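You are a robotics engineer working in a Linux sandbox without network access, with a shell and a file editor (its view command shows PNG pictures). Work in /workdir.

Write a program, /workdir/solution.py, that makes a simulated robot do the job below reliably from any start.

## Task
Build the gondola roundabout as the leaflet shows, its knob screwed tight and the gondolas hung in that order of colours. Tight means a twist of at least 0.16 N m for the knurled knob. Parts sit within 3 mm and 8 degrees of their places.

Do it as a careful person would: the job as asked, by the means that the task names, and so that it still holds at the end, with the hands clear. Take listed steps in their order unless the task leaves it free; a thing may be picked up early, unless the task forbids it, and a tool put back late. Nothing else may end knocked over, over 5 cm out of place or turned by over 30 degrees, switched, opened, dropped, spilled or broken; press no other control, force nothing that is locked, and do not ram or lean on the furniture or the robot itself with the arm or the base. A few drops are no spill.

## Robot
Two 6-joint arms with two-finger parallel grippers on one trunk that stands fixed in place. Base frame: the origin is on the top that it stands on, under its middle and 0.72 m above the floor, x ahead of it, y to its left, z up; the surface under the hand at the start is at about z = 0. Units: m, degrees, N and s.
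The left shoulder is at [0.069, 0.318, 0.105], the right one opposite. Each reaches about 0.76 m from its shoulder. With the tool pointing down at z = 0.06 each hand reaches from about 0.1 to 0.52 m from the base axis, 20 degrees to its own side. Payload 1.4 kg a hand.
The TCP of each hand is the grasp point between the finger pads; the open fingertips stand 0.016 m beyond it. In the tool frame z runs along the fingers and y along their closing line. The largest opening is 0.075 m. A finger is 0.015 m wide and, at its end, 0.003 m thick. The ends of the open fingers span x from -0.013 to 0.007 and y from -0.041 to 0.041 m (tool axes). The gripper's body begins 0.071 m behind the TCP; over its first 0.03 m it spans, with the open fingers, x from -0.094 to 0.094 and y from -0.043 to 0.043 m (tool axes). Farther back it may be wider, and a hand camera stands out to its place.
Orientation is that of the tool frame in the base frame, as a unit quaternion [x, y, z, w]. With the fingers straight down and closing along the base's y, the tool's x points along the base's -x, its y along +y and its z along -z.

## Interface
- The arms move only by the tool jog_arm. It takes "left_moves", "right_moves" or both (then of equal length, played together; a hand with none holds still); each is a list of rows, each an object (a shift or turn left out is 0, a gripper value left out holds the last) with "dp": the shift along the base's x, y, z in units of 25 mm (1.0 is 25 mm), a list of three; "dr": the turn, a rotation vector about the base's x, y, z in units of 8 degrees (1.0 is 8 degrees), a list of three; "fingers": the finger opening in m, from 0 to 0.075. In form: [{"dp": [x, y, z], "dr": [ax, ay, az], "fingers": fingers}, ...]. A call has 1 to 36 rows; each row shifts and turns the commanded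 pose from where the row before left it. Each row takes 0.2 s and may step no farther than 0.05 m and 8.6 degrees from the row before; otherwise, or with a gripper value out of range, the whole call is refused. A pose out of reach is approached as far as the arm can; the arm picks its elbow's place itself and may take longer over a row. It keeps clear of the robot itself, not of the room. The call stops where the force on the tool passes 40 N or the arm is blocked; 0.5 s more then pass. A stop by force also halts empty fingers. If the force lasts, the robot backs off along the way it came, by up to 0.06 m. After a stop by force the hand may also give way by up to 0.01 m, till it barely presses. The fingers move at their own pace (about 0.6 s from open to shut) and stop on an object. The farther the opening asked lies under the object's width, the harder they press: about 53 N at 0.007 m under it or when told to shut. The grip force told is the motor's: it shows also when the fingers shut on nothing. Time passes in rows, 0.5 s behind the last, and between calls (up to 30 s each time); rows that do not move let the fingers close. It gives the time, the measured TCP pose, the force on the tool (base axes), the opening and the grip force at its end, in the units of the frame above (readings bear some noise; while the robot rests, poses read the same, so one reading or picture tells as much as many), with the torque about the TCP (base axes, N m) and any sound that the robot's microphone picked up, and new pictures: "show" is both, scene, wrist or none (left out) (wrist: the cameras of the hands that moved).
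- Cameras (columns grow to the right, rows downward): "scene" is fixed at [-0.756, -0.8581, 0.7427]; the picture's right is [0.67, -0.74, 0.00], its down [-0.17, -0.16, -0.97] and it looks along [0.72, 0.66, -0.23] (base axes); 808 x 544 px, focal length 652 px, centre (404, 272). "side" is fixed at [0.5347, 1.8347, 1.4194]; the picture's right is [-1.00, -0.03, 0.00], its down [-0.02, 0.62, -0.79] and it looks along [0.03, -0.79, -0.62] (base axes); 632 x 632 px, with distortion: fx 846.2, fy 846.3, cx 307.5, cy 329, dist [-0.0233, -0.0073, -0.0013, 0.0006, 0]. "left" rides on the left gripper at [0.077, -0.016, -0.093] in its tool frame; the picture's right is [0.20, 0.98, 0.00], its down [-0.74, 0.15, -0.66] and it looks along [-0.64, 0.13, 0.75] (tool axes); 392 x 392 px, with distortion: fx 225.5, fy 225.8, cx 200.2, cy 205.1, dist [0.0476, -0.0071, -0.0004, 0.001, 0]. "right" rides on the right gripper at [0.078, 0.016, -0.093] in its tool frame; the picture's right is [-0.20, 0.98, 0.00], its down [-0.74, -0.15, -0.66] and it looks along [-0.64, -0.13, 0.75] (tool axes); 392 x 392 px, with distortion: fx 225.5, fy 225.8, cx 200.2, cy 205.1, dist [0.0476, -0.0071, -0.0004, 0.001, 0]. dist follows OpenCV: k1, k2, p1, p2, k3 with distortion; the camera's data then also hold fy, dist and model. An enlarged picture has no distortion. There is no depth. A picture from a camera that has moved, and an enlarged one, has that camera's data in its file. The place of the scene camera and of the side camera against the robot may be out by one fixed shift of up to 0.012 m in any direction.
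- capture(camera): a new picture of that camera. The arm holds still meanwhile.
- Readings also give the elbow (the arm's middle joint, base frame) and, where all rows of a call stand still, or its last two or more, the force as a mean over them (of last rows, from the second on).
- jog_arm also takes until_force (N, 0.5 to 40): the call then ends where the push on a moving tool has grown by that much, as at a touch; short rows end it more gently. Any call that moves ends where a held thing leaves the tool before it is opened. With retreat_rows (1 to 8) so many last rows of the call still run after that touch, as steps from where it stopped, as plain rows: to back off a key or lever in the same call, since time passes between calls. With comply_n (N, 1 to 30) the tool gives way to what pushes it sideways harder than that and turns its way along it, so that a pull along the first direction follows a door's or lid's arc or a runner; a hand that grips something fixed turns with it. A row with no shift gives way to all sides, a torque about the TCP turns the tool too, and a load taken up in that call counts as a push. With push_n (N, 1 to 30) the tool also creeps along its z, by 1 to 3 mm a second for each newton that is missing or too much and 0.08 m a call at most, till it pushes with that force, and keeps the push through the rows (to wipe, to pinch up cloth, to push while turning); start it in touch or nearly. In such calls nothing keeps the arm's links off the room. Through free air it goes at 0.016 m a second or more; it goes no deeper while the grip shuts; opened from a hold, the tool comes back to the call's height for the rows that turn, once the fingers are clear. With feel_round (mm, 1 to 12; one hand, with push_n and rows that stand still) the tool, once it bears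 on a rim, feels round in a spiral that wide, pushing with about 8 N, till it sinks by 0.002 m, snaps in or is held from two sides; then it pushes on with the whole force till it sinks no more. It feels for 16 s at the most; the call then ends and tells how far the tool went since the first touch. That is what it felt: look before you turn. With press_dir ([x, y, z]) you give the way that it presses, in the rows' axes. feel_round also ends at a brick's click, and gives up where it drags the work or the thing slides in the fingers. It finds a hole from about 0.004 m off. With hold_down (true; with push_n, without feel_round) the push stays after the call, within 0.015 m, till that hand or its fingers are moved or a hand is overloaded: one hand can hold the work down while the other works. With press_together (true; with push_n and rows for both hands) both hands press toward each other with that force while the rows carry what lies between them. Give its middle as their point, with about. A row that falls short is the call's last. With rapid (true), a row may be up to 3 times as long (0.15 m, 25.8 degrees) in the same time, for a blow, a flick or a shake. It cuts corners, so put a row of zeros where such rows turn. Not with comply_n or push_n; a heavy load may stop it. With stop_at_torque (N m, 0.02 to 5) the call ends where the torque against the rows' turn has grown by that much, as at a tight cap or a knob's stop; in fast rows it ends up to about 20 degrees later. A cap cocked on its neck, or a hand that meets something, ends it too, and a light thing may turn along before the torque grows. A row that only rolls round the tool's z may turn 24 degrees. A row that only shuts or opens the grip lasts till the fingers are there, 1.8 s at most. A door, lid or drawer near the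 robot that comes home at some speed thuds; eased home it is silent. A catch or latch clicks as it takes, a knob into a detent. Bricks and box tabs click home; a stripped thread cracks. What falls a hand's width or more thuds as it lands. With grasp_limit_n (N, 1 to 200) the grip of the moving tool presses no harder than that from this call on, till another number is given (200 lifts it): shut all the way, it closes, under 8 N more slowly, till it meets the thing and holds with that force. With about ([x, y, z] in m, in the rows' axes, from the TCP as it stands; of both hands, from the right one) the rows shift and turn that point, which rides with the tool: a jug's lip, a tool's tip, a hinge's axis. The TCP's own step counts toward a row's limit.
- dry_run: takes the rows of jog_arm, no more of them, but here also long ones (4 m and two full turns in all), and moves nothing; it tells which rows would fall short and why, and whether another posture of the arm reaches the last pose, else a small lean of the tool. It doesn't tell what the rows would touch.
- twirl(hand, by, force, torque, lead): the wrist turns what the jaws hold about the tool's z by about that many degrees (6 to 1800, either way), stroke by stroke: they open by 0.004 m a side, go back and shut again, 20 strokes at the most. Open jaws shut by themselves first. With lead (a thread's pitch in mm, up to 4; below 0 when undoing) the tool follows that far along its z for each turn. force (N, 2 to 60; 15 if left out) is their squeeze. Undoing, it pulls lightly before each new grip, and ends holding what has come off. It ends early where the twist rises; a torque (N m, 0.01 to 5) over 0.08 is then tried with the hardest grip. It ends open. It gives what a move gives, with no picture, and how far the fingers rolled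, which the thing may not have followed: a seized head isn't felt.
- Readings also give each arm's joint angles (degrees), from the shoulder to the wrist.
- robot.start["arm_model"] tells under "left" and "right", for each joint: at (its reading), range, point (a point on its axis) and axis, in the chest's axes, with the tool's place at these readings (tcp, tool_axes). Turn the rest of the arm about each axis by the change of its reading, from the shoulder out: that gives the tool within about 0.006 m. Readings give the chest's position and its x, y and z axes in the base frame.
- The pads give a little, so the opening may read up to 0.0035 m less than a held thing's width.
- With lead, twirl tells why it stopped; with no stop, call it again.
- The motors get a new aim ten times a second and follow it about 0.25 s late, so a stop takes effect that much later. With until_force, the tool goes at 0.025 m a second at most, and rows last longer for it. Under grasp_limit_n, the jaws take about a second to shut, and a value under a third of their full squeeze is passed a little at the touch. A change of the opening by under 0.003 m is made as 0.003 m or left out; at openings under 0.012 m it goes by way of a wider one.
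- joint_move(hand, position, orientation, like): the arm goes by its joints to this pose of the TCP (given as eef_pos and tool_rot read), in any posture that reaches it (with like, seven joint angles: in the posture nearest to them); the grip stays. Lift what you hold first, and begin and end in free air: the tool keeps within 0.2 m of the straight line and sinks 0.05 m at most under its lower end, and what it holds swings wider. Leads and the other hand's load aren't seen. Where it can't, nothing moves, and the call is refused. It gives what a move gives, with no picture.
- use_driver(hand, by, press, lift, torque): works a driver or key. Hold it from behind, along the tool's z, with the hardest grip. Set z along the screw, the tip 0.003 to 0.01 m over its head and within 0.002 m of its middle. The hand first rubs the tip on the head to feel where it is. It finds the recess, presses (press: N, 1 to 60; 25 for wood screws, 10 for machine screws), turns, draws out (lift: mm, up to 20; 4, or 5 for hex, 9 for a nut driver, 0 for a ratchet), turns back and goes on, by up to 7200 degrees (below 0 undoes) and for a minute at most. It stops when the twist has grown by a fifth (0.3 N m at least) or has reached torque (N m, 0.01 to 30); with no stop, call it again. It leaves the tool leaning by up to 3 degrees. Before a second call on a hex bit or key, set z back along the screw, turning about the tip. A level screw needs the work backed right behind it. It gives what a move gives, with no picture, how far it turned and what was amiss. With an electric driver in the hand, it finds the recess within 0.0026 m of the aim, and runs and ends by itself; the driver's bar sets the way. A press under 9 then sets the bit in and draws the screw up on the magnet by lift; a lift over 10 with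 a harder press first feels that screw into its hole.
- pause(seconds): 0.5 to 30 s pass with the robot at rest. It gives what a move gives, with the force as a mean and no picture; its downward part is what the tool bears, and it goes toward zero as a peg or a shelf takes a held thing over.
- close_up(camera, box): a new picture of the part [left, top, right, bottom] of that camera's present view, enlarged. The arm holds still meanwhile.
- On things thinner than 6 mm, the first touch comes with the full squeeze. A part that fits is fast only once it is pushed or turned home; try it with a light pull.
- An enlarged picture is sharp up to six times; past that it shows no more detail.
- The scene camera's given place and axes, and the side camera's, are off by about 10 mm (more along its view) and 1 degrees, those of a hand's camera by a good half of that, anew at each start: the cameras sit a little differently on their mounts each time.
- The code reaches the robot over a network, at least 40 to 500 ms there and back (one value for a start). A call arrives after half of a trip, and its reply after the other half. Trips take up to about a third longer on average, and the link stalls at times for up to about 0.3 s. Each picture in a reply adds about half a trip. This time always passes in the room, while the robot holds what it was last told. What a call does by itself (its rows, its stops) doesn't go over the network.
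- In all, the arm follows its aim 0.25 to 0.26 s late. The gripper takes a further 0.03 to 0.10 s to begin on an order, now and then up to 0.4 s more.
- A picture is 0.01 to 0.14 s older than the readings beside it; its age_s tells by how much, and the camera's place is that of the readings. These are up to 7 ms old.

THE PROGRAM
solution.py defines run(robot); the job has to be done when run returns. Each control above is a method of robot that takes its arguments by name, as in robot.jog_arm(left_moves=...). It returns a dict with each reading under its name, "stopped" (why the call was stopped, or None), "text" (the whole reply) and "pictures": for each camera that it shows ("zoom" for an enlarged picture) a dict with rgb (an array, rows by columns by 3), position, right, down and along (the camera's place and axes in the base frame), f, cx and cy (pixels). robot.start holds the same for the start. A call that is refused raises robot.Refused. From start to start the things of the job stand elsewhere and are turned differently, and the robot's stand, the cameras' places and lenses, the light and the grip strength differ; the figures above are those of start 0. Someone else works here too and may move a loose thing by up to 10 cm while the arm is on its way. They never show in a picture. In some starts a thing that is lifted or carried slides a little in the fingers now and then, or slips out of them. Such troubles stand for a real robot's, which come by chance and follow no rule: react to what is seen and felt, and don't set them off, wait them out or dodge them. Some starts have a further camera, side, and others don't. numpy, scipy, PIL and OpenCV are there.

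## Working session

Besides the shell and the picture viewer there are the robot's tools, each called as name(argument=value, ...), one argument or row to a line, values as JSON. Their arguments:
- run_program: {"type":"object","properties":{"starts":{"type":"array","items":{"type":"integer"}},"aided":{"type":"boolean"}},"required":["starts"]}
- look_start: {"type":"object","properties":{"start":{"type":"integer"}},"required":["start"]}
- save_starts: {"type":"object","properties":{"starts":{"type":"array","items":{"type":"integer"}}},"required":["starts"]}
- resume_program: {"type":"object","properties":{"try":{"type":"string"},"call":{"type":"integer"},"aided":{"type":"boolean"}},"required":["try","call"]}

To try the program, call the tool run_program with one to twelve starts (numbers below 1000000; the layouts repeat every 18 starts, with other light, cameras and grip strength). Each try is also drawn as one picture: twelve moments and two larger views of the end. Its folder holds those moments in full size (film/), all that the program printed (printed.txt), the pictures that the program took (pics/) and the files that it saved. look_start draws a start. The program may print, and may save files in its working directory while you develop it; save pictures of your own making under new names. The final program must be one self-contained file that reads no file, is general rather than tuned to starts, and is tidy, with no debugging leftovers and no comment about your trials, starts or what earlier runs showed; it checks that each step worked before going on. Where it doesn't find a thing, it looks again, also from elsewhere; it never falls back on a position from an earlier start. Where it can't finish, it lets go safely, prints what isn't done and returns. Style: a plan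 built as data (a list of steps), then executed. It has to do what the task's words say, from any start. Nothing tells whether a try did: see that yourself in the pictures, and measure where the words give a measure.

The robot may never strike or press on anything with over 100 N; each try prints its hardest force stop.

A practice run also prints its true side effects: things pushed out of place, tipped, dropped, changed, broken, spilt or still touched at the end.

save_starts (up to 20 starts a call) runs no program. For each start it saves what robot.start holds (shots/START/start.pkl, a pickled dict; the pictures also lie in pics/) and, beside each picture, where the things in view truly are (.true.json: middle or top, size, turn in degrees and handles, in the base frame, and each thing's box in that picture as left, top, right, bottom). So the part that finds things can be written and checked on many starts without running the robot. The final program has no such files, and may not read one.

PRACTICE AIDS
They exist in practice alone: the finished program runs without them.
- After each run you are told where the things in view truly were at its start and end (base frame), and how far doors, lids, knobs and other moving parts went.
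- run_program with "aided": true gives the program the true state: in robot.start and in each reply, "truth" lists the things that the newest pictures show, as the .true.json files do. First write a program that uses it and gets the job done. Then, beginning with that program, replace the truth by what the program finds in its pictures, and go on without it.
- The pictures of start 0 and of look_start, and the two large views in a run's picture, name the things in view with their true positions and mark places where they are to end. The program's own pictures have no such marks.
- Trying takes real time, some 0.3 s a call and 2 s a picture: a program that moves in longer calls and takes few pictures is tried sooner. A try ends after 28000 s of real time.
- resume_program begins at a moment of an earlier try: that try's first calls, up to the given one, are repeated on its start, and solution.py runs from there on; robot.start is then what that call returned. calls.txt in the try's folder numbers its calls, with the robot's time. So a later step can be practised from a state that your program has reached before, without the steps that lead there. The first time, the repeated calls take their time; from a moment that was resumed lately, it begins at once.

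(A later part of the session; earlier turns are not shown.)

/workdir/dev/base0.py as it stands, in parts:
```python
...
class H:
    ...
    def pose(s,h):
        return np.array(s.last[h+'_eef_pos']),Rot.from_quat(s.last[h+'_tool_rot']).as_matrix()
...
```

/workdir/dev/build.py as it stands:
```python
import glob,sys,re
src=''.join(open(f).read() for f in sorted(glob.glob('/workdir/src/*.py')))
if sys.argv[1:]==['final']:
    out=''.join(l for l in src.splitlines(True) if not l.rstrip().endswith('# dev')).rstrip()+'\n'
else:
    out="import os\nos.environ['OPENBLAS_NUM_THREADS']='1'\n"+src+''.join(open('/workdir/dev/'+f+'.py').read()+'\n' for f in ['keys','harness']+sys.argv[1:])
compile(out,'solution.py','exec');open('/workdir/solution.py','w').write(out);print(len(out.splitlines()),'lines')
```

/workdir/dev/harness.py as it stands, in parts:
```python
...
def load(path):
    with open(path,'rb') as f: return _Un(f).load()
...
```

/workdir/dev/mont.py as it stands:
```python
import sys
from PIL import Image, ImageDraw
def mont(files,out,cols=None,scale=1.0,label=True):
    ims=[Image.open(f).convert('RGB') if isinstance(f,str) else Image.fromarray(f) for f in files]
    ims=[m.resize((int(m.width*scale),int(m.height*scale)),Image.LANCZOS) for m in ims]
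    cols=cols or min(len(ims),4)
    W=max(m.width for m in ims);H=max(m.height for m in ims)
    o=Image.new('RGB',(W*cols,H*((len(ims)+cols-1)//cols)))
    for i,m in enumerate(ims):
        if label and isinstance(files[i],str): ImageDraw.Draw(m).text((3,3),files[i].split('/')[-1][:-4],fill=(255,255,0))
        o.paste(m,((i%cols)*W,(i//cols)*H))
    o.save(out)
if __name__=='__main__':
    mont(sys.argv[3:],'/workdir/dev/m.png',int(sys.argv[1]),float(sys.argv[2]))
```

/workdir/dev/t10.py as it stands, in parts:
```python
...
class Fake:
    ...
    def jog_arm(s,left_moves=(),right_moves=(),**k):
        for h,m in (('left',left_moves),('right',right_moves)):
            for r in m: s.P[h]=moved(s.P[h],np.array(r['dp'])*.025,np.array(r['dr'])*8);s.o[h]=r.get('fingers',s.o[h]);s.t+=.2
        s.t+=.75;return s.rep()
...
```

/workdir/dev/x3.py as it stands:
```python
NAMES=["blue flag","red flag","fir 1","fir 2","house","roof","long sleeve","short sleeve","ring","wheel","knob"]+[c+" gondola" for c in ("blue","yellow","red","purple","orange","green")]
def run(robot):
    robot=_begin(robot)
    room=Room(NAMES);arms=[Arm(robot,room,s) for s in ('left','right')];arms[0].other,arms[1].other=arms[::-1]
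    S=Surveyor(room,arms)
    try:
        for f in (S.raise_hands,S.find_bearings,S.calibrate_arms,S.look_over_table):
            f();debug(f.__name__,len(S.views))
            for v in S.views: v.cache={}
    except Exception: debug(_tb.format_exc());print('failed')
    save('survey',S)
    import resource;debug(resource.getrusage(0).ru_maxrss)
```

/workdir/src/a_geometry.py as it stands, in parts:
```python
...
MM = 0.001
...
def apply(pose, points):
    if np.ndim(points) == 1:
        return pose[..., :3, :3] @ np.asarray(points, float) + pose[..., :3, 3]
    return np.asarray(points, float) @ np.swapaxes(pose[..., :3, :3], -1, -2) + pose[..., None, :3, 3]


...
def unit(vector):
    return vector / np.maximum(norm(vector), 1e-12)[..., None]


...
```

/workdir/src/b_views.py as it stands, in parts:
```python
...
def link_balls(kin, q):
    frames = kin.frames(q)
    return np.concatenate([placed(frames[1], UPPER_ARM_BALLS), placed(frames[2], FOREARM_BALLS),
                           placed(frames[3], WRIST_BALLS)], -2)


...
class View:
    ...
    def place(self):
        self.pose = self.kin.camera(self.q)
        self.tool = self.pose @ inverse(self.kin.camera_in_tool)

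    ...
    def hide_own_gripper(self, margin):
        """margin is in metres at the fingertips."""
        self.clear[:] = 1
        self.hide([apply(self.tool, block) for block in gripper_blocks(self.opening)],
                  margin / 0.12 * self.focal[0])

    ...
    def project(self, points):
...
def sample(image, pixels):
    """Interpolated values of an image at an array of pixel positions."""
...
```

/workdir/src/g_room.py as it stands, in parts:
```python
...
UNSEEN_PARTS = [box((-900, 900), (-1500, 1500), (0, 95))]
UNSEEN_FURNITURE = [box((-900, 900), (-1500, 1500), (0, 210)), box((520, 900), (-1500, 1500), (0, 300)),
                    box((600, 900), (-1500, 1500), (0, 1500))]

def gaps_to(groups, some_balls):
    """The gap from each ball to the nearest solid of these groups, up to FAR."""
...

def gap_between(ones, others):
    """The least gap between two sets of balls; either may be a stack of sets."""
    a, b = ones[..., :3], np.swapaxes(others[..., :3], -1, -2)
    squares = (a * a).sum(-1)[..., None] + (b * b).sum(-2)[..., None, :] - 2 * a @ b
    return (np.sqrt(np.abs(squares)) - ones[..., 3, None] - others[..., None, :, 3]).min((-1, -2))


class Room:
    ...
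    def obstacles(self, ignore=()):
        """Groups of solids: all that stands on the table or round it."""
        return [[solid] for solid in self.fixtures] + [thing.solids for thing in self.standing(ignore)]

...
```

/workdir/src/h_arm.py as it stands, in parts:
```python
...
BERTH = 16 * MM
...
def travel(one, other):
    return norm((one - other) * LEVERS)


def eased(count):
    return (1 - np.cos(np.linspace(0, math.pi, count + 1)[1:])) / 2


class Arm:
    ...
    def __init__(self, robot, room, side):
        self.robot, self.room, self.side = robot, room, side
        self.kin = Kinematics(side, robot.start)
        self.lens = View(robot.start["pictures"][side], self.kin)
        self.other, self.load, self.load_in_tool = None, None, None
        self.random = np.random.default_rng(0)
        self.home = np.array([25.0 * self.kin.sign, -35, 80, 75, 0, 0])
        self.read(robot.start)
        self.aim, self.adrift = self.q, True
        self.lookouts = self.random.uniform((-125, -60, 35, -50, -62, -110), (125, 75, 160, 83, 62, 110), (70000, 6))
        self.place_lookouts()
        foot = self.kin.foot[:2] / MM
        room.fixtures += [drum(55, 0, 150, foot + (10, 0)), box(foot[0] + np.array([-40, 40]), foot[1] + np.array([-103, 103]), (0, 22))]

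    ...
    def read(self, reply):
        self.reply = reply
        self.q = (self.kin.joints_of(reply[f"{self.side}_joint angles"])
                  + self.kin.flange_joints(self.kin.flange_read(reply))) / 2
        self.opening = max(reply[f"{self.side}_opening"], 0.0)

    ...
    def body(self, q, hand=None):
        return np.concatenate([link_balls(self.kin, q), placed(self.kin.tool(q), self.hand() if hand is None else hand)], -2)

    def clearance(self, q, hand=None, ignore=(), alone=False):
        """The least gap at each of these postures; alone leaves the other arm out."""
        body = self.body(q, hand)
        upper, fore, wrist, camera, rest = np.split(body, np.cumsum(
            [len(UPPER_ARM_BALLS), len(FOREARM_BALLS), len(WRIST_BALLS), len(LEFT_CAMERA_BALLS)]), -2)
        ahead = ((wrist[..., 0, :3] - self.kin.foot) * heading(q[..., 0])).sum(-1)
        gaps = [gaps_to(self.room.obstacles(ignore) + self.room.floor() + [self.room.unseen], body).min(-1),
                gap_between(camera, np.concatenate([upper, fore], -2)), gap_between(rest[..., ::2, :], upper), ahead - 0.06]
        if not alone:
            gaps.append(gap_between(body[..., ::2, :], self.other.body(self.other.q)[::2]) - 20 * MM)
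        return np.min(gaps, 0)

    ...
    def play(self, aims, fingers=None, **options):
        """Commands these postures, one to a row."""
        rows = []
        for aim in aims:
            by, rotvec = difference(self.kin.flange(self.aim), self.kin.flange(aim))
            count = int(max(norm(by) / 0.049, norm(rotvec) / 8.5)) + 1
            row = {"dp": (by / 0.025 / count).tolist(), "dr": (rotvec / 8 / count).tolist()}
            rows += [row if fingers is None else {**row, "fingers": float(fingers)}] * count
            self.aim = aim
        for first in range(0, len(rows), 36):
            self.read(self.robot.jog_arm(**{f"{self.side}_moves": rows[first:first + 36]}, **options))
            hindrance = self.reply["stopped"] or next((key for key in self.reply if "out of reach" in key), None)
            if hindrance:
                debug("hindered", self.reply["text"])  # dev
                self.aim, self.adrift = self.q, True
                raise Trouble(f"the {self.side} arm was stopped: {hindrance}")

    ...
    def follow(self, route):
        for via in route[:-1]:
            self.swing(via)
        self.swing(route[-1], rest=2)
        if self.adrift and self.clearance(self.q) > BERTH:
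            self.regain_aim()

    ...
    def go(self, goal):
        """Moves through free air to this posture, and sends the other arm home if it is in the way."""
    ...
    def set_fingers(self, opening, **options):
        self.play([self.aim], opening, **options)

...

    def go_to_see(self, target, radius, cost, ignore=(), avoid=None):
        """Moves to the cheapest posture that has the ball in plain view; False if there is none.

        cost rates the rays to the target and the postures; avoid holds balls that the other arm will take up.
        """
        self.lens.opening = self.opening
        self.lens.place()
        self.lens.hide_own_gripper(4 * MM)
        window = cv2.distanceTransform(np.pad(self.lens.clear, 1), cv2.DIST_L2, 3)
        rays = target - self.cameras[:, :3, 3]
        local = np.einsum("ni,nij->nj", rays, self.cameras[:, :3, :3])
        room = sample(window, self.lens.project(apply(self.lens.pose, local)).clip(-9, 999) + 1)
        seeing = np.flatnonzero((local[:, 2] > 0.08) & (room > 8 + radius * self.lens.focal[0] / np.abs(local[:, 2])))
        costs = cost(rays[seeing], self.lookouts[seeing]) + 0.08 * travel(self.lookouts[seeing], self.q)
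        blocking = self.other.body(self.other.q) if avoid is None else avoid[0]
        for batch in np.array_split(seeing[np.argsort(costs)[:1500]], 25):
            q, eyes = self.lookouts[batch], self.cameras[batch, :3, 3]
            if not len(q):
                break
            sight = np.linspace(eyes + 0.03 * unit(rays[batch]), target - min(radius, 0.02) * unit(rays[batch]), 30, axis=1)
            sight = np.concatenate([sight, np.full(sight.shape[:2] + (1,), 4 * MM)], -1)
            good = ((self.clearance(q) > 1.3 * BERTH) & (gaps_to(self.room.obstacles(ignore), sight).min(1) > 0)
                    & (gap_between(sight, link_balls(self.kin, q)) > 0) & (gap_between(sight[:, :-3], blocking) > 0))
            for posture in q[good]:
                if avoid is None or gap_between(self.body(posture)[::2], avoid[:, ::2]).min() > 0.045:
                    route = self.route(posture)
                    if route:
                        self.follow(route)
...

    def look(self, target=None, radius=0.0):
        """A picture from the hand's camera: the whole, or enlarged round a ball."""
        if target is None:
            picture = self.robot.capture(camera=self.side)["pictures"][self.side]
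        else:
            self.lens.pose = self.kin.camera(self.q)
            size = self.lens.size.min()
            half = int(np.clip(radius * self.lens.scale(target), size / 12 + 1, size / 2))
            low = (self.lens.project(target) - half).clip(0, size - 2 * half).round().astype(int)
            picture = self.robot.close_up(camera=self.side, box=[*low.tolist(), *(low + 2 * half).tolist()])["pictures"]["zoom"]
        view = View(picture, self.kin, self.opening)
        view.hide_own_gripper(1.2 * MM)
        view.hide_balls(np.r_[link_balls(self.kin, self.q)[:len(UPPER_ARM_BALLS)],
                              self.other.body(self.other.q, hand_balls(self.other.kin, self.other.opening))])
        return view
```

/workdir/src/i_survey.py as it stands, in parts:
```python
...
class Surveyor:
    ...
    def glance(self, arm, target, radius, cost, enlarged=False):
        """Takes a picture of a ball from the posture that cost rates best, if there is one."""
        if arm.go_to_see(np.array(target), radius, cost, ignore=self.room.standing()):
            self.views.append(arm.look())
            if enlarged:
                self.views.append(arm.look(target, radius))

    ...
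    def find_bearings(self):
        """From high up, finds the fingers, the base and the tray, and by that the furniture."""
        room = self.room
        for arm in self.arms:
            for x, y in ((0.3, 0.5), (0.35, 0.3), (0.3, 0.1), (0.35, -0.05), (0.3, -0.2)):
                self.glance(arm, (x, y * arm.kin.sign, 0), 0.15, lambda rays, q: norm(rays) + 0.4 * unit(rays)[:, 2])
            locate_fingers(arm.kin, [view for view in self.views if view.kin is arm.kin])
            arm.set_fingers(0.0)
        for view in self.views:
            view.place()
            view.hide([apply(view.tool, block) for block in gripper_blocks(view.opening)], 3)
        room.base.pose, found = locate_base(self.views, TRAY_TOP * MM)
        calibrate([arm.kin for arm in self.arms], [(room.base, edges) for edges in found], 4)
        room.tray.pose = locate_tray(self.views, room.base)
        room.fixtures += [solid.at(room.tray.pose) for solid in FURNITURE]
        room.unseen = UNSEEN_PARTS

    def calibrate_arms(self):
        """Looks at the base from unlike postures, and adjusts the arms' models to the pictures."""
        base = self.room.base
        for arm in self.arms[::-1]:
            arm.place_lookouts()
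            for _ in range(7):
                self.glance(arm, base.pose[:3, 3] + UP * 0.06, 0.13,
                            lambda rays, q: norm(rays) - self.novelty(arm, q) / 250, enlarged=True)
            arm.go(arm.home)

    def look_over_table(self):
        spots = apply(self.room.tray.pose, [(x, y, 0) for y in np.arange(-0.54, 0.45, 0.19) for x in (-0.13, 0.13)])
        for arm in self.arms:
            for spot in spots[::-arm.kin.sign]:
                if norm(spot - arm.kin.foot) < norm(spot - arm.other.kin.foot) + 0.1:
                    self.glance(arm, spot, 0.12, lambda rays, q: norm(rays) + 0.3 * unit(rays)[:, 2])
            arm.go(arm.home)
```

```bash
cd /workdir && python3 - <<'E'
p='src/h_arm.py';s=open(p).read()
s=s.replace("+ [self.room.unseen], body).min(-1),","+ [self.room.unseen], body[..., 3:, :]).min(-1),")
open(p,'w').write(s)
p='src/g_room.py';s=open(p).read()
s=s.replace("UNSEEN_FURNITURE = [box((-900, 900), (-1500, 1500), (0, 210)), box((520, 900), (-1500, 1500), (0, 300)),\n                    box((600, 900), (-1500, 1500), (0, 1500))]","UNSEEN_FURNITURE = UNSEEN_PARTS + [box((near, 900), (-1500, 1500), (0, top))\n                                   for near, top in ((100, 205), (520, 300), (600, 1500))]")
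open(p,'w').write(s)
E
cd dev && python3 t10.py | uniq
```

```text
0 [array([0.04, 0.04, 0.04, 0.04, 0.04, 0.04, 0.04]), array([0.01 , 0.01 , 0.01 , 0.01 , 0.023, 0.029, 0.029])] 0.3
[np.float64(0.02719521994595482), np.float64(0.023706585540079067)] [np.float64(0.0034764552028835882), np.float64(0.0034764552028835882)]
fingers left 0.55 (array([-0.006,  0.004,  0.004]), array([-0.355, -0.313,  0.041]))
fingers right 0.759 (array([ 0.006, -0.006, -0.006]), array([0.121, 0.3  , 0.067]))
the base was not found
3 36.04999999999995 1.2058613300323486
17 120.05000000000095 2.2350828647613525
28 198.3499999999979 2.608769655227661
l [-22. -46. 117.  63. -26. -99.] [0.132 0.124 0.384]
l [ -9.   4.  88.  58. -53. -89.] [0.343 0.122 0.405]
r [ 23. -53. 129.  41.  33. 104.] [ 0.119 -0.129  0.387]
r [ 16.   4. 135. -44.  57. -91.] [ 0.502 -0.182  0.181]
r [ 62.  -9. 148. -50.   2. 101.] [0.11  0.044 0.258]
r [ 81.   4.  72.  55. -36. -48.] [ 0.207 -0.054  0.354]
r [  18.    6.   83.   78.   60. -107.] [ 0.401 -0.185  0.225]
r [41. 22. 46. 75. 46. -4.] [ 0.247 -0.063  0.326]
r [ 55.  10.  76.  59.  42. 106.] [0.174 0.089 0.417]
r [ 51.  -6. 120.  26.  32.  47.] [ 0.116 -0.036  0.212]
l [44. 12. 90. 28. 16. 72.] [0.244 0.657 0.254]
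l [48. 35. 51. 76. 46. 84.] [0.228 0.688 0.345]
l [-7. 26. 66. 76. 57. 78.] [0.425 0.381 0.365]
l [ 17. -32. 104.  82.  36.  94.] [0.128 0.47  0.403]
l [ 25.  -5.  94.  58. -17. 103.] [0.336 0.534 0.286]
l [-59.   8.  90.  71.  39.  99.] [0.349 0.098 0.339]
l [-44. -12. 101.  40.  13. 102.] [0.377 0.182 0.358]
l [-17.   5.  87.  80. -44. -68.] [0.273 0.091 0.366]
r [ 48.   0.  85.  72. -33. -78.] [ 0.329 -0.206  0.364]
r [ 19.  -7. 104.  70.  34. -80.] [ 0.309 -0.274  0.187]
r [18. 11. 64. 74. 27. 44.] [ 0.288 -0.099  0.358]
1 [array([0.027, 0.026, 0.031, 0.039, 0.04 , 0.04 , 0.04 ]), array([0.04, 0.04, 0.04, 0.04, 0.04, 0.04, 0.04])] 0.3
2 [array([0.04, 0.04, 0.04, 0.04, 0.04, 0.04, 0.04]), array([0.04, 0.04, 0.04, 0.04, 0.04, 0.04, 0.04])] 0.3
3 [array([0.028, 0.026, 0.033, 0.039, 0.04 , 0.04 , 0.04 ]), array([0.04, 0.04, 0.04, 0.04, 0.04, 0.04, 0.04])] 0.3
4 [array([0.04, 0.04, 0.04, 0.04, 0.04, 0.04, 0.04]), array([0.04, 0.04, 0.04, 0.04, 0.04, 0.04, 0.04])] 0.3
5 [array([0.04, 0.04, 0.04, 0.04, 0.04, 0.04, 0.04]), array([0.04, 0.04, 0.04, 0.04, 0.04, 0.04, 0.04])] 0.4
6 [array([0.04, 0.04, 0.04, 0.04, 0.04, 0.04, 0.04]), array([0.04, 0.04, 0.04, 0.04, 0.04, 0.04, 0.04])] 0.2
7 [array([0.04, 0.04, 0.04, 0.04, 0.04, 0.04, 0.04]), array([0.04, 0.04, 0.04, 0.04, 0.04, 0.04, 0.04])] 0.2
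8 [array([0.031, 0.03 , 0.035, 0.04 , 0.04 , 0.04 , 0.04 ]), array([0.04, 0.04, 0.04, 0.04, 0.04, 0.04, 0.04])] 0.2
9 [array([0.026, 0.024, 0.029, 0.037, 0.04 , 0.04 , 0.04 ]), array([0.04, 0.04, 0.04, 0.04, 0.04, 0.04, 0.04])] 0.2
10 [array([0.04, 0.04, 0.04, 0.04, 0.04, 0.04, 0.04]), array([0.04, 0.04, 0.04, 0.04, 0.04, 0.04, 0.04])] 0.2
11 [array([0.036, 0.034, 0.039, 0.04 , 0.04 , 0.04 , 0.04 ]), array([0.04, 0.04, 0.04, 0.04, 0.04, 0.04, 0.04])] 0.2
12 [array([0.04, 0.04, 0.04, 0.04, 0.04, 0.04, 0.04]), array([0.04, 0.04, 0.04, 0.04, 0.04, 0.04, 0.04])] 0.2
13 [array([0.04, 0.04, 0.04, 0.04, 0.04, 0.04, 0.04]), array([0.04, 0.04, 0.04, 0.04, 0.04, 0.04, 0.04])] 0.2
14 [array([0.04, 0.04, 0.04, 0.04, 0.04, 0.04, 0.04]), array([0.04, 0.04, 0.04, 0.04, 0.04, 0.04, 0.04])] 0.2
15 [array([0.04, 0.04, 0.04, 0.04, 0.04, 0.04, 0.04]), array([0.04, 0.04, 0.04, 0.04, 0.04, 0.04, 0.04])] 0.2
[np.float64(0.025723330083389298), np.float64(0.023574052759280414)] [np.float64(0.0034764552028835882), np.float64(0.0034764552028835882)]
fingers left 0.751 (array([ 0.01 ,  0.   , -0.004]), array([-0.692,  0.053,  0.102]))
fingers right 0.743 (array([-0.006, -0.004,  0.008]), array([ 0.49 , -0.114, -0.151]))
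the base was not found
3 35.849999999999945 0.9234292507171631
17 117.90000000000092 1.5350282192230225
26 183.8499999999986 1.8528144359588623
16 [array([0.04, 0.04, 0.04, 0.04, 0.04, 0.04, 0.04]), array([0.01 , 0.01 , 0.01 , 0.01 , 0.023, 0.028, 0.029])] 0.2
17 [array([0.04, 0.04, 0.04, 0.04, 0.04, 0.04, 0.04]), array([0.011, 0.011, 0.011, 0.011, 0.023, 0.029, 0.029])] 0.2
```

```bash
cd /workdir && python3 - <<'E'
p='src/h_arm.py';s=open(p).read()
s=s.replace('''        for batch in np.array_split(seeing[np.argsort(costs)[:1500]], 25):
            q, eyes = self.lookouts[batch], self.cameras[batch, :3, 3]
            if not len(q):
                break
''','''        for batch in batches(seeing[np.argsort(costs)], 100):
            q, eyes = self.lookouts[batch], self.cameras[batch, :3, 3]
''').replace('''def eased(count):''','''def batches(items, size):
    return [items[first:first + size] for first in range(0, len(items), size)]


def eased(count):''').replace('''        for first in range(0, len(rows), 36):
            self.read(self.robot.jog_arm(**{f"{self.side}_moves": rows[first:first + 36]}, **options))''','''        for batch in batches(rows, 36):
            self.read(self.robot.jog_arm(**{f"{self.side}_moves": batch}, **options))''').replace("-35, 80, 75, 0, 0","-35, 72, 75, 0, 0")
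open(p,'w').write(s)
p='src/i_survey.py';s=open(p).read()
s=s.replace("0), 0.15, lambda","0), 0.08, lambda").replace("UP * 0.06, 0.13,","UP * 0.05, 0.1,").replace("spot, 0.12,","spot, 0.09,").replace("arm.look(target, radius))","arm.look(target, 1.5 * radius))")
open(p,'w').write(s)
E
cd dev && python3 t10.py | uniq | grep -v array | head -60
```

```text
[np.float64(0.02719521994595482), np.float64(0.023706585540079067)] [np.float64(-0.023286023889319683), np.float64(-0.023286023889319683)]
the base was not found
9 63.50000000000024 1.9177052974700928
37 171.19999999999933 3.4181649684906006
50 277.2999999999944 3.9510090351104736
l [  68.  -28.   91.   79.   -4. -105.] [0.248 0.449 0.418]
l [   0.  -18.   87.   82.   16. -107.] [0.334 0.215 0.366]
l [ 15. -28.  98.  82. -32. -70.] [0.207 0.195 0.402]
l [ -28.   -2.   76.   67.  -15. -107.] [0.301 0.026 0.431]
l [-68.   7.  70.  55.  16. -90.] [ 0.126 -0.129  0.361]
r [-23.  -2.  78.  83. -23. -57.] [ 0.196 -0.482  0.358]
r [-6.  0. 76. 76.  6. 67.] [ 0.35  -0.204  0.346]
r [ 17.   2.  58.  79.  17. 107.] [ 0.333 -0.085  0.49 ]
r [  6. -20.  95.  67.  33. -41.] [ 0.235 -0.298  0.271]
r [ 16.   4. 135. -44.  57. -91.] [ 0.502 -0.182  0.181]
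r [ 26.  -1. 103.  23.  60. -89.] [ 0.447 -0.11   0.229]
r [ 18.  13. 105.  49.  61.   3.] [ 0.251 -0.16   0.185]
r [ 23.  32.  64.  63.  44. -56.] [ 0.433 -0.159  0.152]
r [  28.   16.   96.  -15.   36. -100.] [ 0.569 -0.091  0.294]
r [  36.    3.   65.   39.    6. -102.] [ 0.449 -0.162  0.47 ]
r [ 10.  12.  83.  60.  61. 104.] [ 0.406 -0.12   0.409]
l [ 45. -41. 111.  74. -17.  92.] [0.099 0.476 0.292]
l [ 15. -29.  95.  82.   3.  89.] [0.176 0.459 0.362]
l [ 22. -34.  96.  80.  -9. -58.] [0.197 0.225 0.358]
l [ 28. -20.  78.  82. -18. -99.] [0.3   0.276 0.47 ]
l [   0.  -18.   88.   81.   16. -107.] [0.336 0.215 0.364]
l [   1.  -18.   87.   82.   16. -106.] [0.331 0.214 0.368]
l [   0.  -18.   88.   81.   16. -107.] [0.336 0.215 0.364]
l [ 50.  32.  54.  43. -17. -79.] [0.475 0.584 0.32 ]
l [ 98.   4.  94.  63. -22. -95.] [0.148 0.662 0.31 ]
l [ 51.  -5. 112.  58. -43. -94.] [0.345 0.433 0.312]
l [ 88.  -3.  95.  67. -20. -75.] [0.209 0.569 0.314]
l [ 48.   0. 116.  29. -59. -72.] [0.32  0.405 0.291]
l [ 66. -18. 109.  79. -21. -77.] [0.264 0.417 0.31 ]
l [ 14. -14. 118.  33. -34. -95.] [0.361 0.228 0.323]
l [-53. -25. 113.  77.   0. 100.] [0.275 0.219 0.272]
l [-70.  33.  62.  62.  43.  96.] [ 0.339 -0.056  0.316]
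l [-62.  21.  65.  81. -10. -75.] [ 0.118 -0.084  0.303]
r [ 46.  26.  75.  79. -54. -64.] [ 0.37  -0.151  0.315]
r [39. 14. 79. 81. 17. 87.] [0.249 0.028 0.295]
r [ 62.  27.  74.  57. -48. -52.] [ 0.314 -0.059  0.262]
[np.float64(0.025723330083389298), np.float64(0.023574052759280414)] [np.float64(-0.023286023889319683), np.float64(-0.023286023889319683)]
the base was not found
9 63.550000000000246 2.9984447956085205
37 160.94999999999993 25.487208127975464
48 248.5999999999959 26.033447742462158
```

```bash
cd /workdir && python3 - <<'E'
p='src/h_arm.py';s=open(p).read()
s=s.replace("-35, 72, 75, 0, 0","-20, 72, 78, 0, 0")
a=s.index('    def go_to_see');b=s.index('    def look(')
s=s[:a]+'''    def vantages(self, target, radius, cost, ignore, avoid):
        """Yields the free postures that have the ball in plain view, cheapest first."""
        self.lens.opening = self.opening
        self.lens.place()
        self.lens.hide_own_gripper(4 * MM)
        window = cv2.distanceTransform(np.pad(self.lens.clear, 1), cv2.DIST_L2, 3)
        rays = target - self.cameras[:, :3, 3]
        local = np.einsum("ni,nij->nj", rays, self.cameras[:, :3, :3])
        room = sample(window, self.lens.project(apply(self.lens.pose, local)).clip(-9, 999) + 1)
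        seeing = np.flatnonzero((local[:, 2] > 0.08) & (room > 8 + radius * self.lens.focal[0] / np.abs(local[:, 2])))
        costs = cost(rays[seeing], self.lookouts[seeing]) + 0.08 * travel(self.lookouts[seeing], self.q)
        for batch in batches(seeing[np.argsort(costs)], 100):
            q, way = self.lookouts[batch], unit(rays[batch])
            sight = np.linspace(self.cameras[batch, :3, 3] + 0.03 * way, target - 0.02 * way, 30, axis=1)
            sight = np.concatenate([sight, np.full(sight.shape[:2] + (1,), 4 * MM)], -1)
            good = ((self.clearance(q) > 1.3 * BERTH) & (gaps_to(self.room.obstacles(ignore), sight).min(1) > 0)
                    & (gap_between(sight, link_balls(self.kin, q)) > 0) & (gap_between(sight[:, :-3], avoid[0]) > 0))
            yield from (posture for posture in q[good] if gap_between(self.body(posture)[::2], avoid[:, ::2]).min() > 0.045)

    def go_to_see(self, target, radius, cost, ignore=(), avoid=None):
        """Moves to where the camera shows a ball; False if it cannot.

        cost rates the rays to the target and the postures; avoid holds postures that the other arm will take.
        """
        avoid = self.other.body(np.array([self.other.q]) if avoid is None else avoid)
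        for posture in itertools.islice(self.vantages(target, radius, cost, ignore, avoid), 4):
            route = self.route(posture)
            if route:
                self.follow(route)
                return True
        return False

'''+s[b:]
open(p,'w').write(s)
p='src/i_survey.py';s=open(p).read()
s=s.replace("UP * 0.05, 0.1,","UP * 0.05, 0.07,").replace("1.5 * radius","2.1 * radius")
open(p,'w').write(s)
E
cd dev && python3 t10.py | uniq | grep -v array | grep -v '^[lr] ' ; python3 build.py x3
```

```text
[np.float64(0.02719521994595482), np.float64(0.023706585540079067)] [np.float64(0.04), np.float64(0.04)]
the base was not found
9 62.55000000000024 2.8484909534454346
37 187.19999999999854 4.82919716835022
50 291.89999999999367 5.423173666000366
[np.float64(0.025723330083389298), np.float64(0.023574052759280414)] [np.float64(0.04), np.float64(0.04)]
the base was not found
9 62.95000000000024 2.2332804203033447
25 153.04999999999998 15.542797803878784
36 239.699999999996 16.029756546020508
1474 lines
```

run_program(
  starts=[0,5],
  aided=true,
)

```text
start 0: the program ran to its end; ended at 108 s after 46 calls; force stops 0; side effects: none; picture: runs/013_start0/film.png
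truly, at the start (base frame, m): roundabout base middle [0.31, 0.345, 0.098], turned -90.0 degrees; toy fir middle [0.444, 0.721, 0.044], turned 26.0 degrees; toy fir middle [0.377, 0.502, 0.044], turned -14.0 degrees; red slalom flag middle [0.415, 0.564, 0.041], turned -90.0 degrees; blue slalom flag middle [0.415, 0.496, 0.041], turned -90.0 degrees; station house middle [0.256, 0.725, 0.024], turned 24.0 degrees; station roof middle [0.23, 0.59, 0.02], turned -90.0 degrees; long mast sleeve middle [0.245, 0.532, 0.027], turned -157.0 degrees; short mast sleeve middle [0.216, -0.194, 0.021], turned 81.0 degrees; bearing ring middle [0.236, -0.018, 0.014], turned 102.0 degrees; lift wheel middle [0.353, -0.212, 0.021], turned 88.0 degrees; red gondola middle [0.454, 0.623, 0.046], turned 91.0 degrees; yellow gondola middle [0.288, 0.048, 0.046], turned -111.0 degrees; blue gondola middle [0.342, 0.653, 0.046], turned -29.0 degrees; green gondola middle [0.283, 0.206, 0.046], turned 71.0 degrees; orange gondola middle [0.311, 0.584, 0.046], turned 113.0 degrees
truly, at the end (base frame, m): roundabout base middle [0.31, 0.345, 0.098], turned -90.0 degrees; toy fir middle [0.444, 0.721, 0.044], turned 26.0 degrees; toy fir middle [0.377, 0.502, 0.044], turned -14.0 degrees; red slalom flag middle [0.415, 0.564, 0.041], turned -90.0 degrees; blue slalom flag middle [0.415, 0.496, 0.041], turned -90.0 degrees; station house middle [0.256, 0.725, 0.024], turned 24.0 degrees; station roof middle [0.23, 0.59, 0.02], turned -90.0 degrees; long mast sleeve middle [0.245, 0.532, 0.027], turned -157.0 degrees; short mast sleeve middle [0.216, -0.194, 0.021], turned 81.0 degrees; bearing ring middle [0.236, -0.018, 0.014], turned 102.0 degrees; lift wheel middle [0.353, -0.212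, 0.021], turned 88.0 degrees; red gondola middle [0.454, 0.623, 0.046], turned 91.0 degrees; yellow gondola middle [0.288, 0.048, 0.046], turned -111.0 degrees; blue gondola middle [0.342, 0.653, 0.046], turned -29.0 degrees; green gondola middle [0.283, 0.206, 0.046], turned 71.0 degrees; orange gondola middle [0.311, 0.584, 0.046], turned 113.0 degrees
failed

start 5: the program ran to its end; ended at 146 s after 52 calls; force stops 0; side effects: none; picture: runs/013_start5/film.png
truly, at the start (base frame, m): roundabout base middle [0.26, 0.195, 0.098], turned -90.0 degrees; toy fir middle [0.49, 0.324, 0.014], turned 92.0 degrees; toy fir middle [0.311, 0.562, 0.044], turned 152.0 degrees; red slalom flag middle [0.365, 0.414, 0.041], turned -90.0 degrees; blue slalom flag middle [0.365, 0.346, 0.041], turned -90.0 degrees; station house middle [0.14, 0.552, 0.024], turned 161.0 degrees; station roof middle [0.18, 0.44, 0.02], turned -90.0 degrees; long mast sleeve middle [0.197, 0.351, 0.027], turned 7.0 degrees; short mast sleeve middle [0.201, -0.222, 0.021], turned 108.0 degrees; bearing ring middle [-0.046, -0.208, 0.005], turned -147.0 degrees; lift wheel middle [0.31, -0.29, 0.021], turned -90.0 degrees; red gondola middle [0.3, 0.448, 0.046], turned -23.0 degrees; yellow gondola middle [0.241, -0.145, 0.046], turned -126.0 degrees; blue gondola middle [0.246, 0.584, 0.046], turned -129.0 degrees; green gondola middle [0.373, -0.151, 0.046], turned -150.0 degrees; orange gondola middle [0.484, 0.378, 0.017], turned -93.0 degrees
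truly, at the end (base frame, m): roundabout base middle [0.26, 0.195, 0.098], turned -90.0 degrees; toy fir middle [0.49, 0.324, 0.014], turned 92.0 degrees; toy fir middle [0.311, 0.562, 0.044], turned 152.0 degrees; red slalom flag middle [0.365, 0.414, 0.041], turned -90.0 degrees; blue slalom flag middle [0.365, 0.346, 0.041], turned -90.0 degrees; station house middle [0.14, 0.552, 0.024], turned 161.0 degrees; station roof middle [0.18, 0.44, 0.02], turned -90.0 degrees; long mast sleeve middle [0.197, 0.351, 0.027], turned 7.0 degrees; short mast sleeve middle [0.201, -0.222, 0.021], turned 108.0 degrees; bearing ring middle [-0.046, -0.208, 0.005], turned -147.0 degrees; lift wheel middle [0.31, -0.29, 0.021], turned -90.0 degrees; red gondola middle [0.3, 0.448, 0.046], turned -23.0 degrees; yellow gondola middle [0.241, -0.145, 0.046], turned -126.0 degrees; blue gondola middle [0.246, 0.584, 0.046], turned -129.0 degrees; green gondola middle [0.373, -0.151, 0.046], turned -150.0 degrees; orange gondola middle [0.484, 0.378, 0.017], turned -93.0 degrees
failed
```

```bash
cd /workdir && cat runs/013_start*/log.txt | cut -c1-220
```

```text
[6 t10 c1] raise_hands 0
[17 t39 c2] fingers left 0.822 (array([-0.007,  0.004,  0.004]), array([-0.352, -0.366, -0.125]))
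[27 t64 c3] fingers right 0.862 (array([ 0.006, -0.006, -0.007]), array([0.18 , 0.313, 0.164]))
[28 t66 c5] find_bearings 9
[46 t108 c6] hindered time_s: 107.6
left_eef_pos: [0.2326, -0.1228, 0.3094]
left_tool_rot: [-0.23, 0.882, -0.364, 0.194]
left_contact_force: [-0.8, 0.8, -1.6]
left_torque: [0.02, 0.03, 0.0]
left_opening: 0.0
left_gripper_force: 41.5
left_joint angles: [68.0, 6.6, 0.0, 71.2, 55.4, 105.4, 90.5]
left_elbow: [0.079, 0.253, 0.367]
right_eef_pos: [0.3532, -0.0241, 0.4456]
right_tool_rot: [0.799, -0.236, -0.006, -0.554]
right_contact_force: [0.6, 0.4, -0.7]
right_torque: [0.07, -0.01, 0.04]
right_opening: 0.0
right_gripper_force: 36.8
right_joint angles: [34.2, 0.9, 0.0, 54.6, 63.2, 53.7, -90.9]
right_elbow: [0.08, -0.2868, 0.3691]
right hand out of reach, approached as far as the arm can: row 10 (row 10: the arm would meet the other arm; short by 0.009 m and 2.0 degrees)
right joints allow a turn about the tool's z of: [40.0, -20.0]
chest position: [0.0, 0.0001, 0.1051]
chest axes: [[1.0, 0.0, 0.0], [0.0, 1.0, 0.0], [0.0, 0.0, 1.0]]
[46 t108 c6] Traceback (most recent call last):
  File "solution.py", line 1469, in run
    f();debug(f.__name__,len(S.views))
    ~^^
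  File "solution.py", line 1408, in calibrate_arms
    self.glance(arm, base.pose[:3, 3] + UP * 0.05, 0.07,
    ~~~~~~~~~~~^^^^^^^^^^^^^^^^^^^^^^^^^^^^^^^^^^^^^^^^^
                lambda rays, q: norm(rays) - self.novelty(arm, q) / 250, enlarged=True)
                ^^^^^^^^^^^^^^^^^^^^^^^^^^^^^^^^^^^^^^^^^^^^^^^^^^^^^^^^^^^^^^^^^^^^^^^
  File "solution.py", line 1369, in glance
    if arm.go_to_see(np.array(target), radius, cost, ignore=self.room.standing()):
       ~~~~~~~~~~~~~^^^^^^^^^^^^^^^^^^^^^^^^^^^^^^^^^^^^^^^^^^^^^^^^^^^^^^^^^^^^^
  File "solution.py", line 1338, in go_to_see
    self.follow(route)
    ~~~~~~~~~~~^^^^^^^
  File "solution.py", line 1283, in follow
    self.swing(route[-1], rest=2)
    ~~~~~~~~~~^^^^^^^^^^^^^^^^^^^
  File "solution.py", line 1268, in swing
    self.glide(self.q + np.outer(eased(count), goal - self.q), rest)
    ~~~~~~~~~~^^^^^^^^^^^^^^^^^^^^^^^^^^^^^^^^^^^^^^^^^^^^^^^^^^^^^^
  File "solution.py", line 1263, in glide
    self.play(list(aims) + [aims[-1]] * rest, **options)
    ~~~~~~~~~^^^^^^^^^^^^^^^^^^^^^^^^^^^^^^^^^^^^^^^^^^^
  File "solution.py", line 1251, in play
    raise Trouble(f"the {self.side} arm was stopped: {hindrance}")
<run_path>.Trouble: the right arm was stopped: right hand out of reach, approached as far as the arm can

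[46 t108 c6] 178128
[6 t9 c1] raise_hands 0
[16 t35 c2] fingers left 0.842 (array([ 0.007,  0.002, -0.003]), array([-0.459, -0.044,  0.155]))
[26 t59 c2] fingers right 0.836 (array([-0.004,  0.   ,  0.001]), array([0.189, 0.162, 0.152]))
[27 t61 c6] find_bearings 9
[52 t146 c24] hindered time_s: 146.0
left_eef_pos: [0.2324, -0.1228, 0.3082]
left_tool_rot: [-0.23, 0.882, -0.362, 0.196]
left_contact_force: [0.2, 1.0, -1.0]
left_torque: [-0.03, 0.02, -0.04]
left_opening: 0.0
left_gripper_force: 41.9
left_joint angles: [68.1, 6.7, 0.0, 71.3, 55.5, 105.7, 90.6]
left_elbow: [0.0789, 0.2531, 0.367]
right_eef_pos: [0.2228, -0.1655, 0.1556]
right_tool_rot: [0.898, -0.375, -0.025, -0.23]
right_contact_force: [1.0, -0.4, 1.6]
right_torque: [0.0, 0.05, 0.0]
right_opening: 0.0
right_gripper_force: 45.1
right_joint angles: [39.9, -34.7, 0.0, 124.7, 67.2, 75.6, -91.8]
right_elbow: [-0.04, -0.384, 0.322]
right hand out of reach, approached as far as the arm can: row 9 (row 9: the arm would meet the other arm; short by 0.004 m and 4.0 degrees)
right joints allow a turn about the tool's z of: [240.0, -20.0]
chest position: [-0.0001, 0.0001, 0.105]
chest axes: [[1.0, 0.0, 0.0], [0.0, 1.0, 0.0], [0.0, 0.0, 1.0]]
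[52 t146 c24] Traceback (most recent call last):
  File "solution.py", line 1469, in run
    f();debug(f.__name__,len(S.views))
    ~^^
  File "solution.py", line 1408, in calibrate_arms
    self.glance(arm, base.pose[:3, 3] + UP * 0.05, 0.07,
    ~~~~~~~~~~~^^^^^^^^^^^^^^^^^^^^^^^^^^^^^^^^^^^^^^^^^
                lambda rays, q: norm(rays) - self.novelty(arm, q) / 250, enlarged=True)
                ^^^^^^^^^^^^^^^^^^^^^^^^^^^^^^^^^^^^^^^^^^^^^^^^^^^^^^^^^^^^^^^^^^^^^^^
  File "solution.py", line 1369, in glance
    if arm.go_to_see(np.array(target), radius, cost, ignore=self.room.standing()):
       ~~~~~~~~~~~~~^^^^^^^^^^^^^^^^^^^^^^^^^^^^^^^^^^^^^^^^^^^^^^^^^^^^^^^^^^^^^
  File "solution.py", line 1338, in go_to_see
    self.follow(route)
    ~~~~~~~~~~~^^^^^^^
  File "solution.py", line 1283, in follow
    self.swing(route[-1], rest=2)
    ~~~~~~~~~~^^^^^^^^^^^^^^^^^^^
  File "solution.py", line 1268, in swing
    self.glide(self.q + np.outer(eased(count), goal - self.q), rest)
    ~~~~~~~~~~^^^^^^^^^^^^^^^^^^^^^^^^^^^^^^^^^^^^^^^^^^^^^^^^^^^^^^
  File "solution.py", line 1263, in glide
    self.play(list(aims) + [aims[-1]] * rest, **options)
    ~~~~~~~~~^^^^^^^^^^^^^^^^^^^^^^^^^^^^^^^^^^^^^^^^^^^
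  File "solution.py", line 1251, in play
    raise Trouble(f"the {self.side} arm was stopped: {hindrance}")
<run_path>.Trouble: the right arm was stopped: right hand out of reach, approached as far as the arm can

[52 t146 c24] 180000
```

```bash
cd /workdir/dev && cat > t11.py <<'E'
from lib import *
for s in (0,5):
    S=load(f'/workdir/runs/013_start{s}/survey.pkl');L,R=S.arms;a=L.body(L.q);b=R.body(R.q);D=cdist(a[:,:3],b[:,:3])-a[:,3:]-b[:,3];i,j=np.unravel_index(D.argmin(),D.shape);print(D.min(),i,j,a[i],b[j],D[:14,:14].min(),D[21:,21:].min(),D[:14,21:].min(),D[21:,:14].min())
    print(S.room.base.pose[:3,3],S.room.tray.pose[:3,3])
E
python3 t11.py
```

```text
0.006733628217683051 13 33 [ 0.199 -0.045  0.471  0.042] [ 0.257 -0.075  0.469  0.016] 0.057654052595588846 0.038533998680672574 0.006733628217683051 0.09823664896665277
[0.309 0.353 0.009] [0.306 0.35  0.009]
0.008014186635953657 100 13 [ 0.218 -0.129  0.309  0.002] [ 0.212 -0.173  0.337  0.042] 0.09984266930052374 0.04284125919227529 0.15084894200799004 0.008014186635953657
[0.256 0.182 0.009] [0.257 0.185 0.009]
```

```bash
cd /workdir && python3 - <<'E'
p='src/g_room.py';s=open(p).read()
s=s.replace('''def gap_between(ones, others):
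    """The least gap between two sets of balls; either may be a stack of sets."""
''','''def thinned(some_balls):
    """All the large balls and a few of the small ones."""
    radii = some_balls.reshape(-1, *some_balls.shape[-2:])[0, :, 3]
    return some_balls[..., (radii > 15 * MM) | (np.arange(len(radii)) % 3 == 0), :]


def gap_between(ones, others):
    """Roughly the least gap between two sets of balls; either may be a stack of sets."""
    ones, others = thinned(ones).astype(np.float32), thinned(others).astype(np.float32)
''')
open(p,'w').write(s)
p='src/h_arm.py';s=open(p).read()
s=s.replace("gap_between(rest[..., ::2, :], upper)","gap_between(rest, upper)").replace("gap_between(body[..., ::2, :], self.other.body(self.other.q)[::2]) - 20 * MM","gap_between(body, self.other.body(self.other.q)) - 15 * MM").replace("gap_between(self.body(posture)[::2], avoid[:, ::2]).min() > 0.045","gap_between(self.body(posture), avoid).min() > 0.04")
open(p,'w').write(s)
p='src/i_survey.py';s=open(p).read()
s=s.replace("            arm.set_fingers(0.0)\n","            arm.set_fingers(0.0)\n            arm.go(arm.home)\n")
open(p,'w').write(s)
E
cd dev && python3 t10.py | uniq | grep -v array | grep -v '^[lr] ' ; python3 build.py x3
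```

```text
[np.float64(0.02719521994595482), np.float64(0.023706585540079067)] [np.float64(0.04), np.float64(0.04)]
the base was not found
10 90.5500000000006 1.3750200271606445
38 228.84999999999675 2.8989968299865723
51 333.5499999999917 3.3844220638275146
[np.float64(0.025723330083389298), np.float64(0.023574052759280414)] [np.float64(0.04), np.float64(0.04)]
the base was not found
10 90.9500000000006 4.4282848834991455
38 237.54999999999632 7.6358044147491455
49 324.5999999999921 8.882827758789062
1482 lines
```

run_program(
  starts=[0,5],
)

```text
start 0: the program ran to its end; ended at 330 s after 114 calls; force stops 0; side effects: none; picture: runs/014_start0/film.png
truly, at the start (base frame, m): roundabout base middle [0.31, 0.345, 0.098], turned -90.0 degrees; toy fir middle [0.444, 0.721, 0.044], turned 26.0 degrees; toy fir middle [0.377, 0.502, 0.044], turned -14.0 degrees; red slalom flag middle [0.415, 0.564, 0.041], turned -90.0 degrees; blue slalom flag middle [0.415, 0.496, 0.041], turned -90.0 degrees; station house middle [0.256, 0.725, 0.024], turned 24.0 degrees; station roof middle [0.23, 0.59, 0.02], turned -90.0 degrees; long mast sleeve middle [0.245, 0.532, 0.027], turned -157.0 degrees; short mast sleeve middle [0.216, -0.194, 0.021], turned 81.0 degrees; bearing ring middle [0.236, -0.018, 0.014], turned 102.0 degrees; lift wheel middle [0.353, -0.212, 0.021], turned 88.0 degrees; red gondola middle [0.454, 0.623, 0.046], turned 91.0 degrees; yellow gondola middle [0.288, 0.048, 0.046], turned -111.0 degrees; blue gondola middle [0.342, 0.653, 0.046], turned -29.0 degrees; green gondola middle [0.283, 0.206, 0.046], turned 71.0 degrees; orange gondola middle [0.311, 0.584, 0.046], turned 113.0 degrees
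truly, at the end (base frame, m): roundabout base middle [0.31, 0.345, 0.098], turned -90.0 degrees; toy fir middle [0.444, 0.721, 0.044], turned 26.0 degrees; toy fir middle [0.377, 0.502, 0.044], turned -14.0 degrees; red slalom flag middle [0.415, 0.564, 0.041], turned -90.0 degrees; blue slalom flag middle [0.415, 0.496, 0.041], turned -90.0 degrees; station house middle [0.256, 0.725, 0.024], turned 24.0 degrees; station roof middle [0.23, 0.59, 0.02], turned -90.0 degrees; long mast sleeve middle [0.245, 0.532, 0.027], turned -157.0 degrees; short mast sleeve middle [0.216, -0.194, 0.021], turned 81.0 degrees; bearing ring middle [0.236, -0.018, 0.014], turned 102.0 degrees; lift wheel middle [0.353, -0.212, 0.021], turned 88.0 degrees; red gondola middle [0.454, 0.623, 0.046], turned 91.0 degrees; yellow gondola middle [0.288, 0.048, 0.046], turned -111.0 degrees; blue gondola middle [0.342, 0.653, 0.046], turned -29.0 degrees; green gondola middle [0.283, 0.206, 0.046], turned 71.0 degrees; orange gondola middle [0.311, 0.584, 0.046], turned 113.0 degrees

start 5: the program ran to its end; ended at 301 s after 112 calls; force stops 0; side effects: none; picture: runs/014_start5/film.png
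truly, at the start (base frame, m): roundabout base middle [0.26, 0.195, 0.098], turned -90.0 degrees; toy fir middle [0.49, 0.324, 0.014], turned 92.0 degrees; toy fir middle [0.311, 0.562, 0.044], turned 152.0 degrees; red slalom flag middle [0.365, 0.414, 0.041], turned -90.0 degrees; blue slalom flag middle [0.365, 0.346, 0.041], turned -90.0 degrees; station house middle [0.14, 0.552, 0.024], turned 161.0 degrees; station roof middle [0.18, 0.44, 0.02], turned -90.0 degrees; long mast sleeve middle [0.197, 0.351, 0.027], turned 7.0 degrees; short mast sleeve middle [0.201, -0.222, 0.021], turned 108.0 degrees; bearing ring middle [-0.046, -0.208, 0.005], turned -147.0 degrees; lift wheel middle [0.31, -0.29, 0.021], turned -90.0 degrees; red gondola middle [0.3, 0.448, 0.046], turned -23.0 degrees; yellow gondola middle [0.241, -0.145, 0.046], turned -126.0 degrees; blue gondola middle [0.246, 0.584, 0.046], turned -129.0 degrees; green gondola middle [0.373, -0.151, 0.046], turned -150.0 degrees; orange gondola middle [0.484, 0.378, 0.017], turned -93.0 degrees
truly, at the end (base frame, m): roundabout base middle [0.26, 0.195, 0.098], turned -90.0 degrees; toy fir middle [0.49, 0.324, 0.014], turned 92.0 degrees; toy fir middle [0.311, 0.562, 0.044], turned 152.0 degrees; red slalom flag middle [0.365, 0.414, 0.041], turned -90.0 degrees; blue slalom flag middle [0.365, 0.346, 0.041], turned -90.0 degrees; station house middle [0.14, 0.552, 0.024], turned 161.0 degrees; station roof middle [0.18, 0.44, 0.02], turned -90.0 degrees; long mast sleeve middle [0.197, 0.351, 0.027], turned 7.0 degrees; short mast sleeve middle [0.201, -0.222, 0.021], turned 108.0 degrees; bearing ring middle [-0.046, -0.208, 0.005], turned -147.0 degrees; lift wheel middle [0.31, -0.29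, 0.021], turned -90.0 degrees; red gondola middle [0.3, 0.448, 0.046], turned -23.0 degrees; yellow gondola middle [0.241, -0.145, 0.046], turned -126.0 degrees; blue gondola middle [0.246, 0.584, 0.046], turned -129.0 degrees; green gondola middle [0.373, -0.151, 0.046], turned -150.0 degrees; orange gondola middle [0.484, 0.378, 0.017], turned -93.0 degrees
```

```bash
cd /workdir && cat runs/014_start*/log.txt | cut -c1-220 | grep -v '^    \|^left\|^right_'
```

```text
[6 t10 c1] raise_hands 0
[17 t39 c2] fingers left 0.828 (array([-0.007,  0.004,  0.004]), array([-0.36 , -0.367, -0.111]))
[31 t85 c3] fingers right 0.858 (array([ 0.006, -0.006, -0.007]), array([0.249, 0.34 , 0.075]))
[33 t94 c6] find_bearings 10
[83 t227 c8] calibrate_arms 38
[114 t330 c9] look_over_table 51
[114 t330 c9] 175544
[6 t9 c1] raise_hands 0
[16 t36 c2] fingers left 0.844 (array([ 0.007,  0.002, -0.003]), array([-0.464,  0.01 ,  0.172]))
[30 t80 c3] fingers right 0.84 (array([-0.003,  0.   ,  0.001]), array([0.112, 0.084, 0.05 ]))
[32 t88 c5] find_bearings 10
[84 t210 c7] calibrate_arms 38
[112 t301 c8] look_over_table 51
[112 t301 c8] 184412
```

```bash
cd /workdir/dev && cat >> lib.py <<'E'
def truth(s):
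    T={}
    for f in glob.glob(f'/workdir/shots/{s%18}/pics/*.true.json'):
        for t in json.load(open(f))['things']: T[(t['name'],tuple(np.round(t['centre'],2)))]=t
    return list(T.values())
E
cat > t11.py <<'E'
from lib import *
S=load(f'/workdir/runs/014_start5/survey.pkl')
V=[v for i,v in enumerate(S.views) if not(10<=i<38 and i%2==0)]
mont([(v.rgb*(.5+.5*v.clear[...,None])).astype(np.uint8) for v in V],'m.png',8,.55)
E
python3 t11.py
```

```text
(no output)
```

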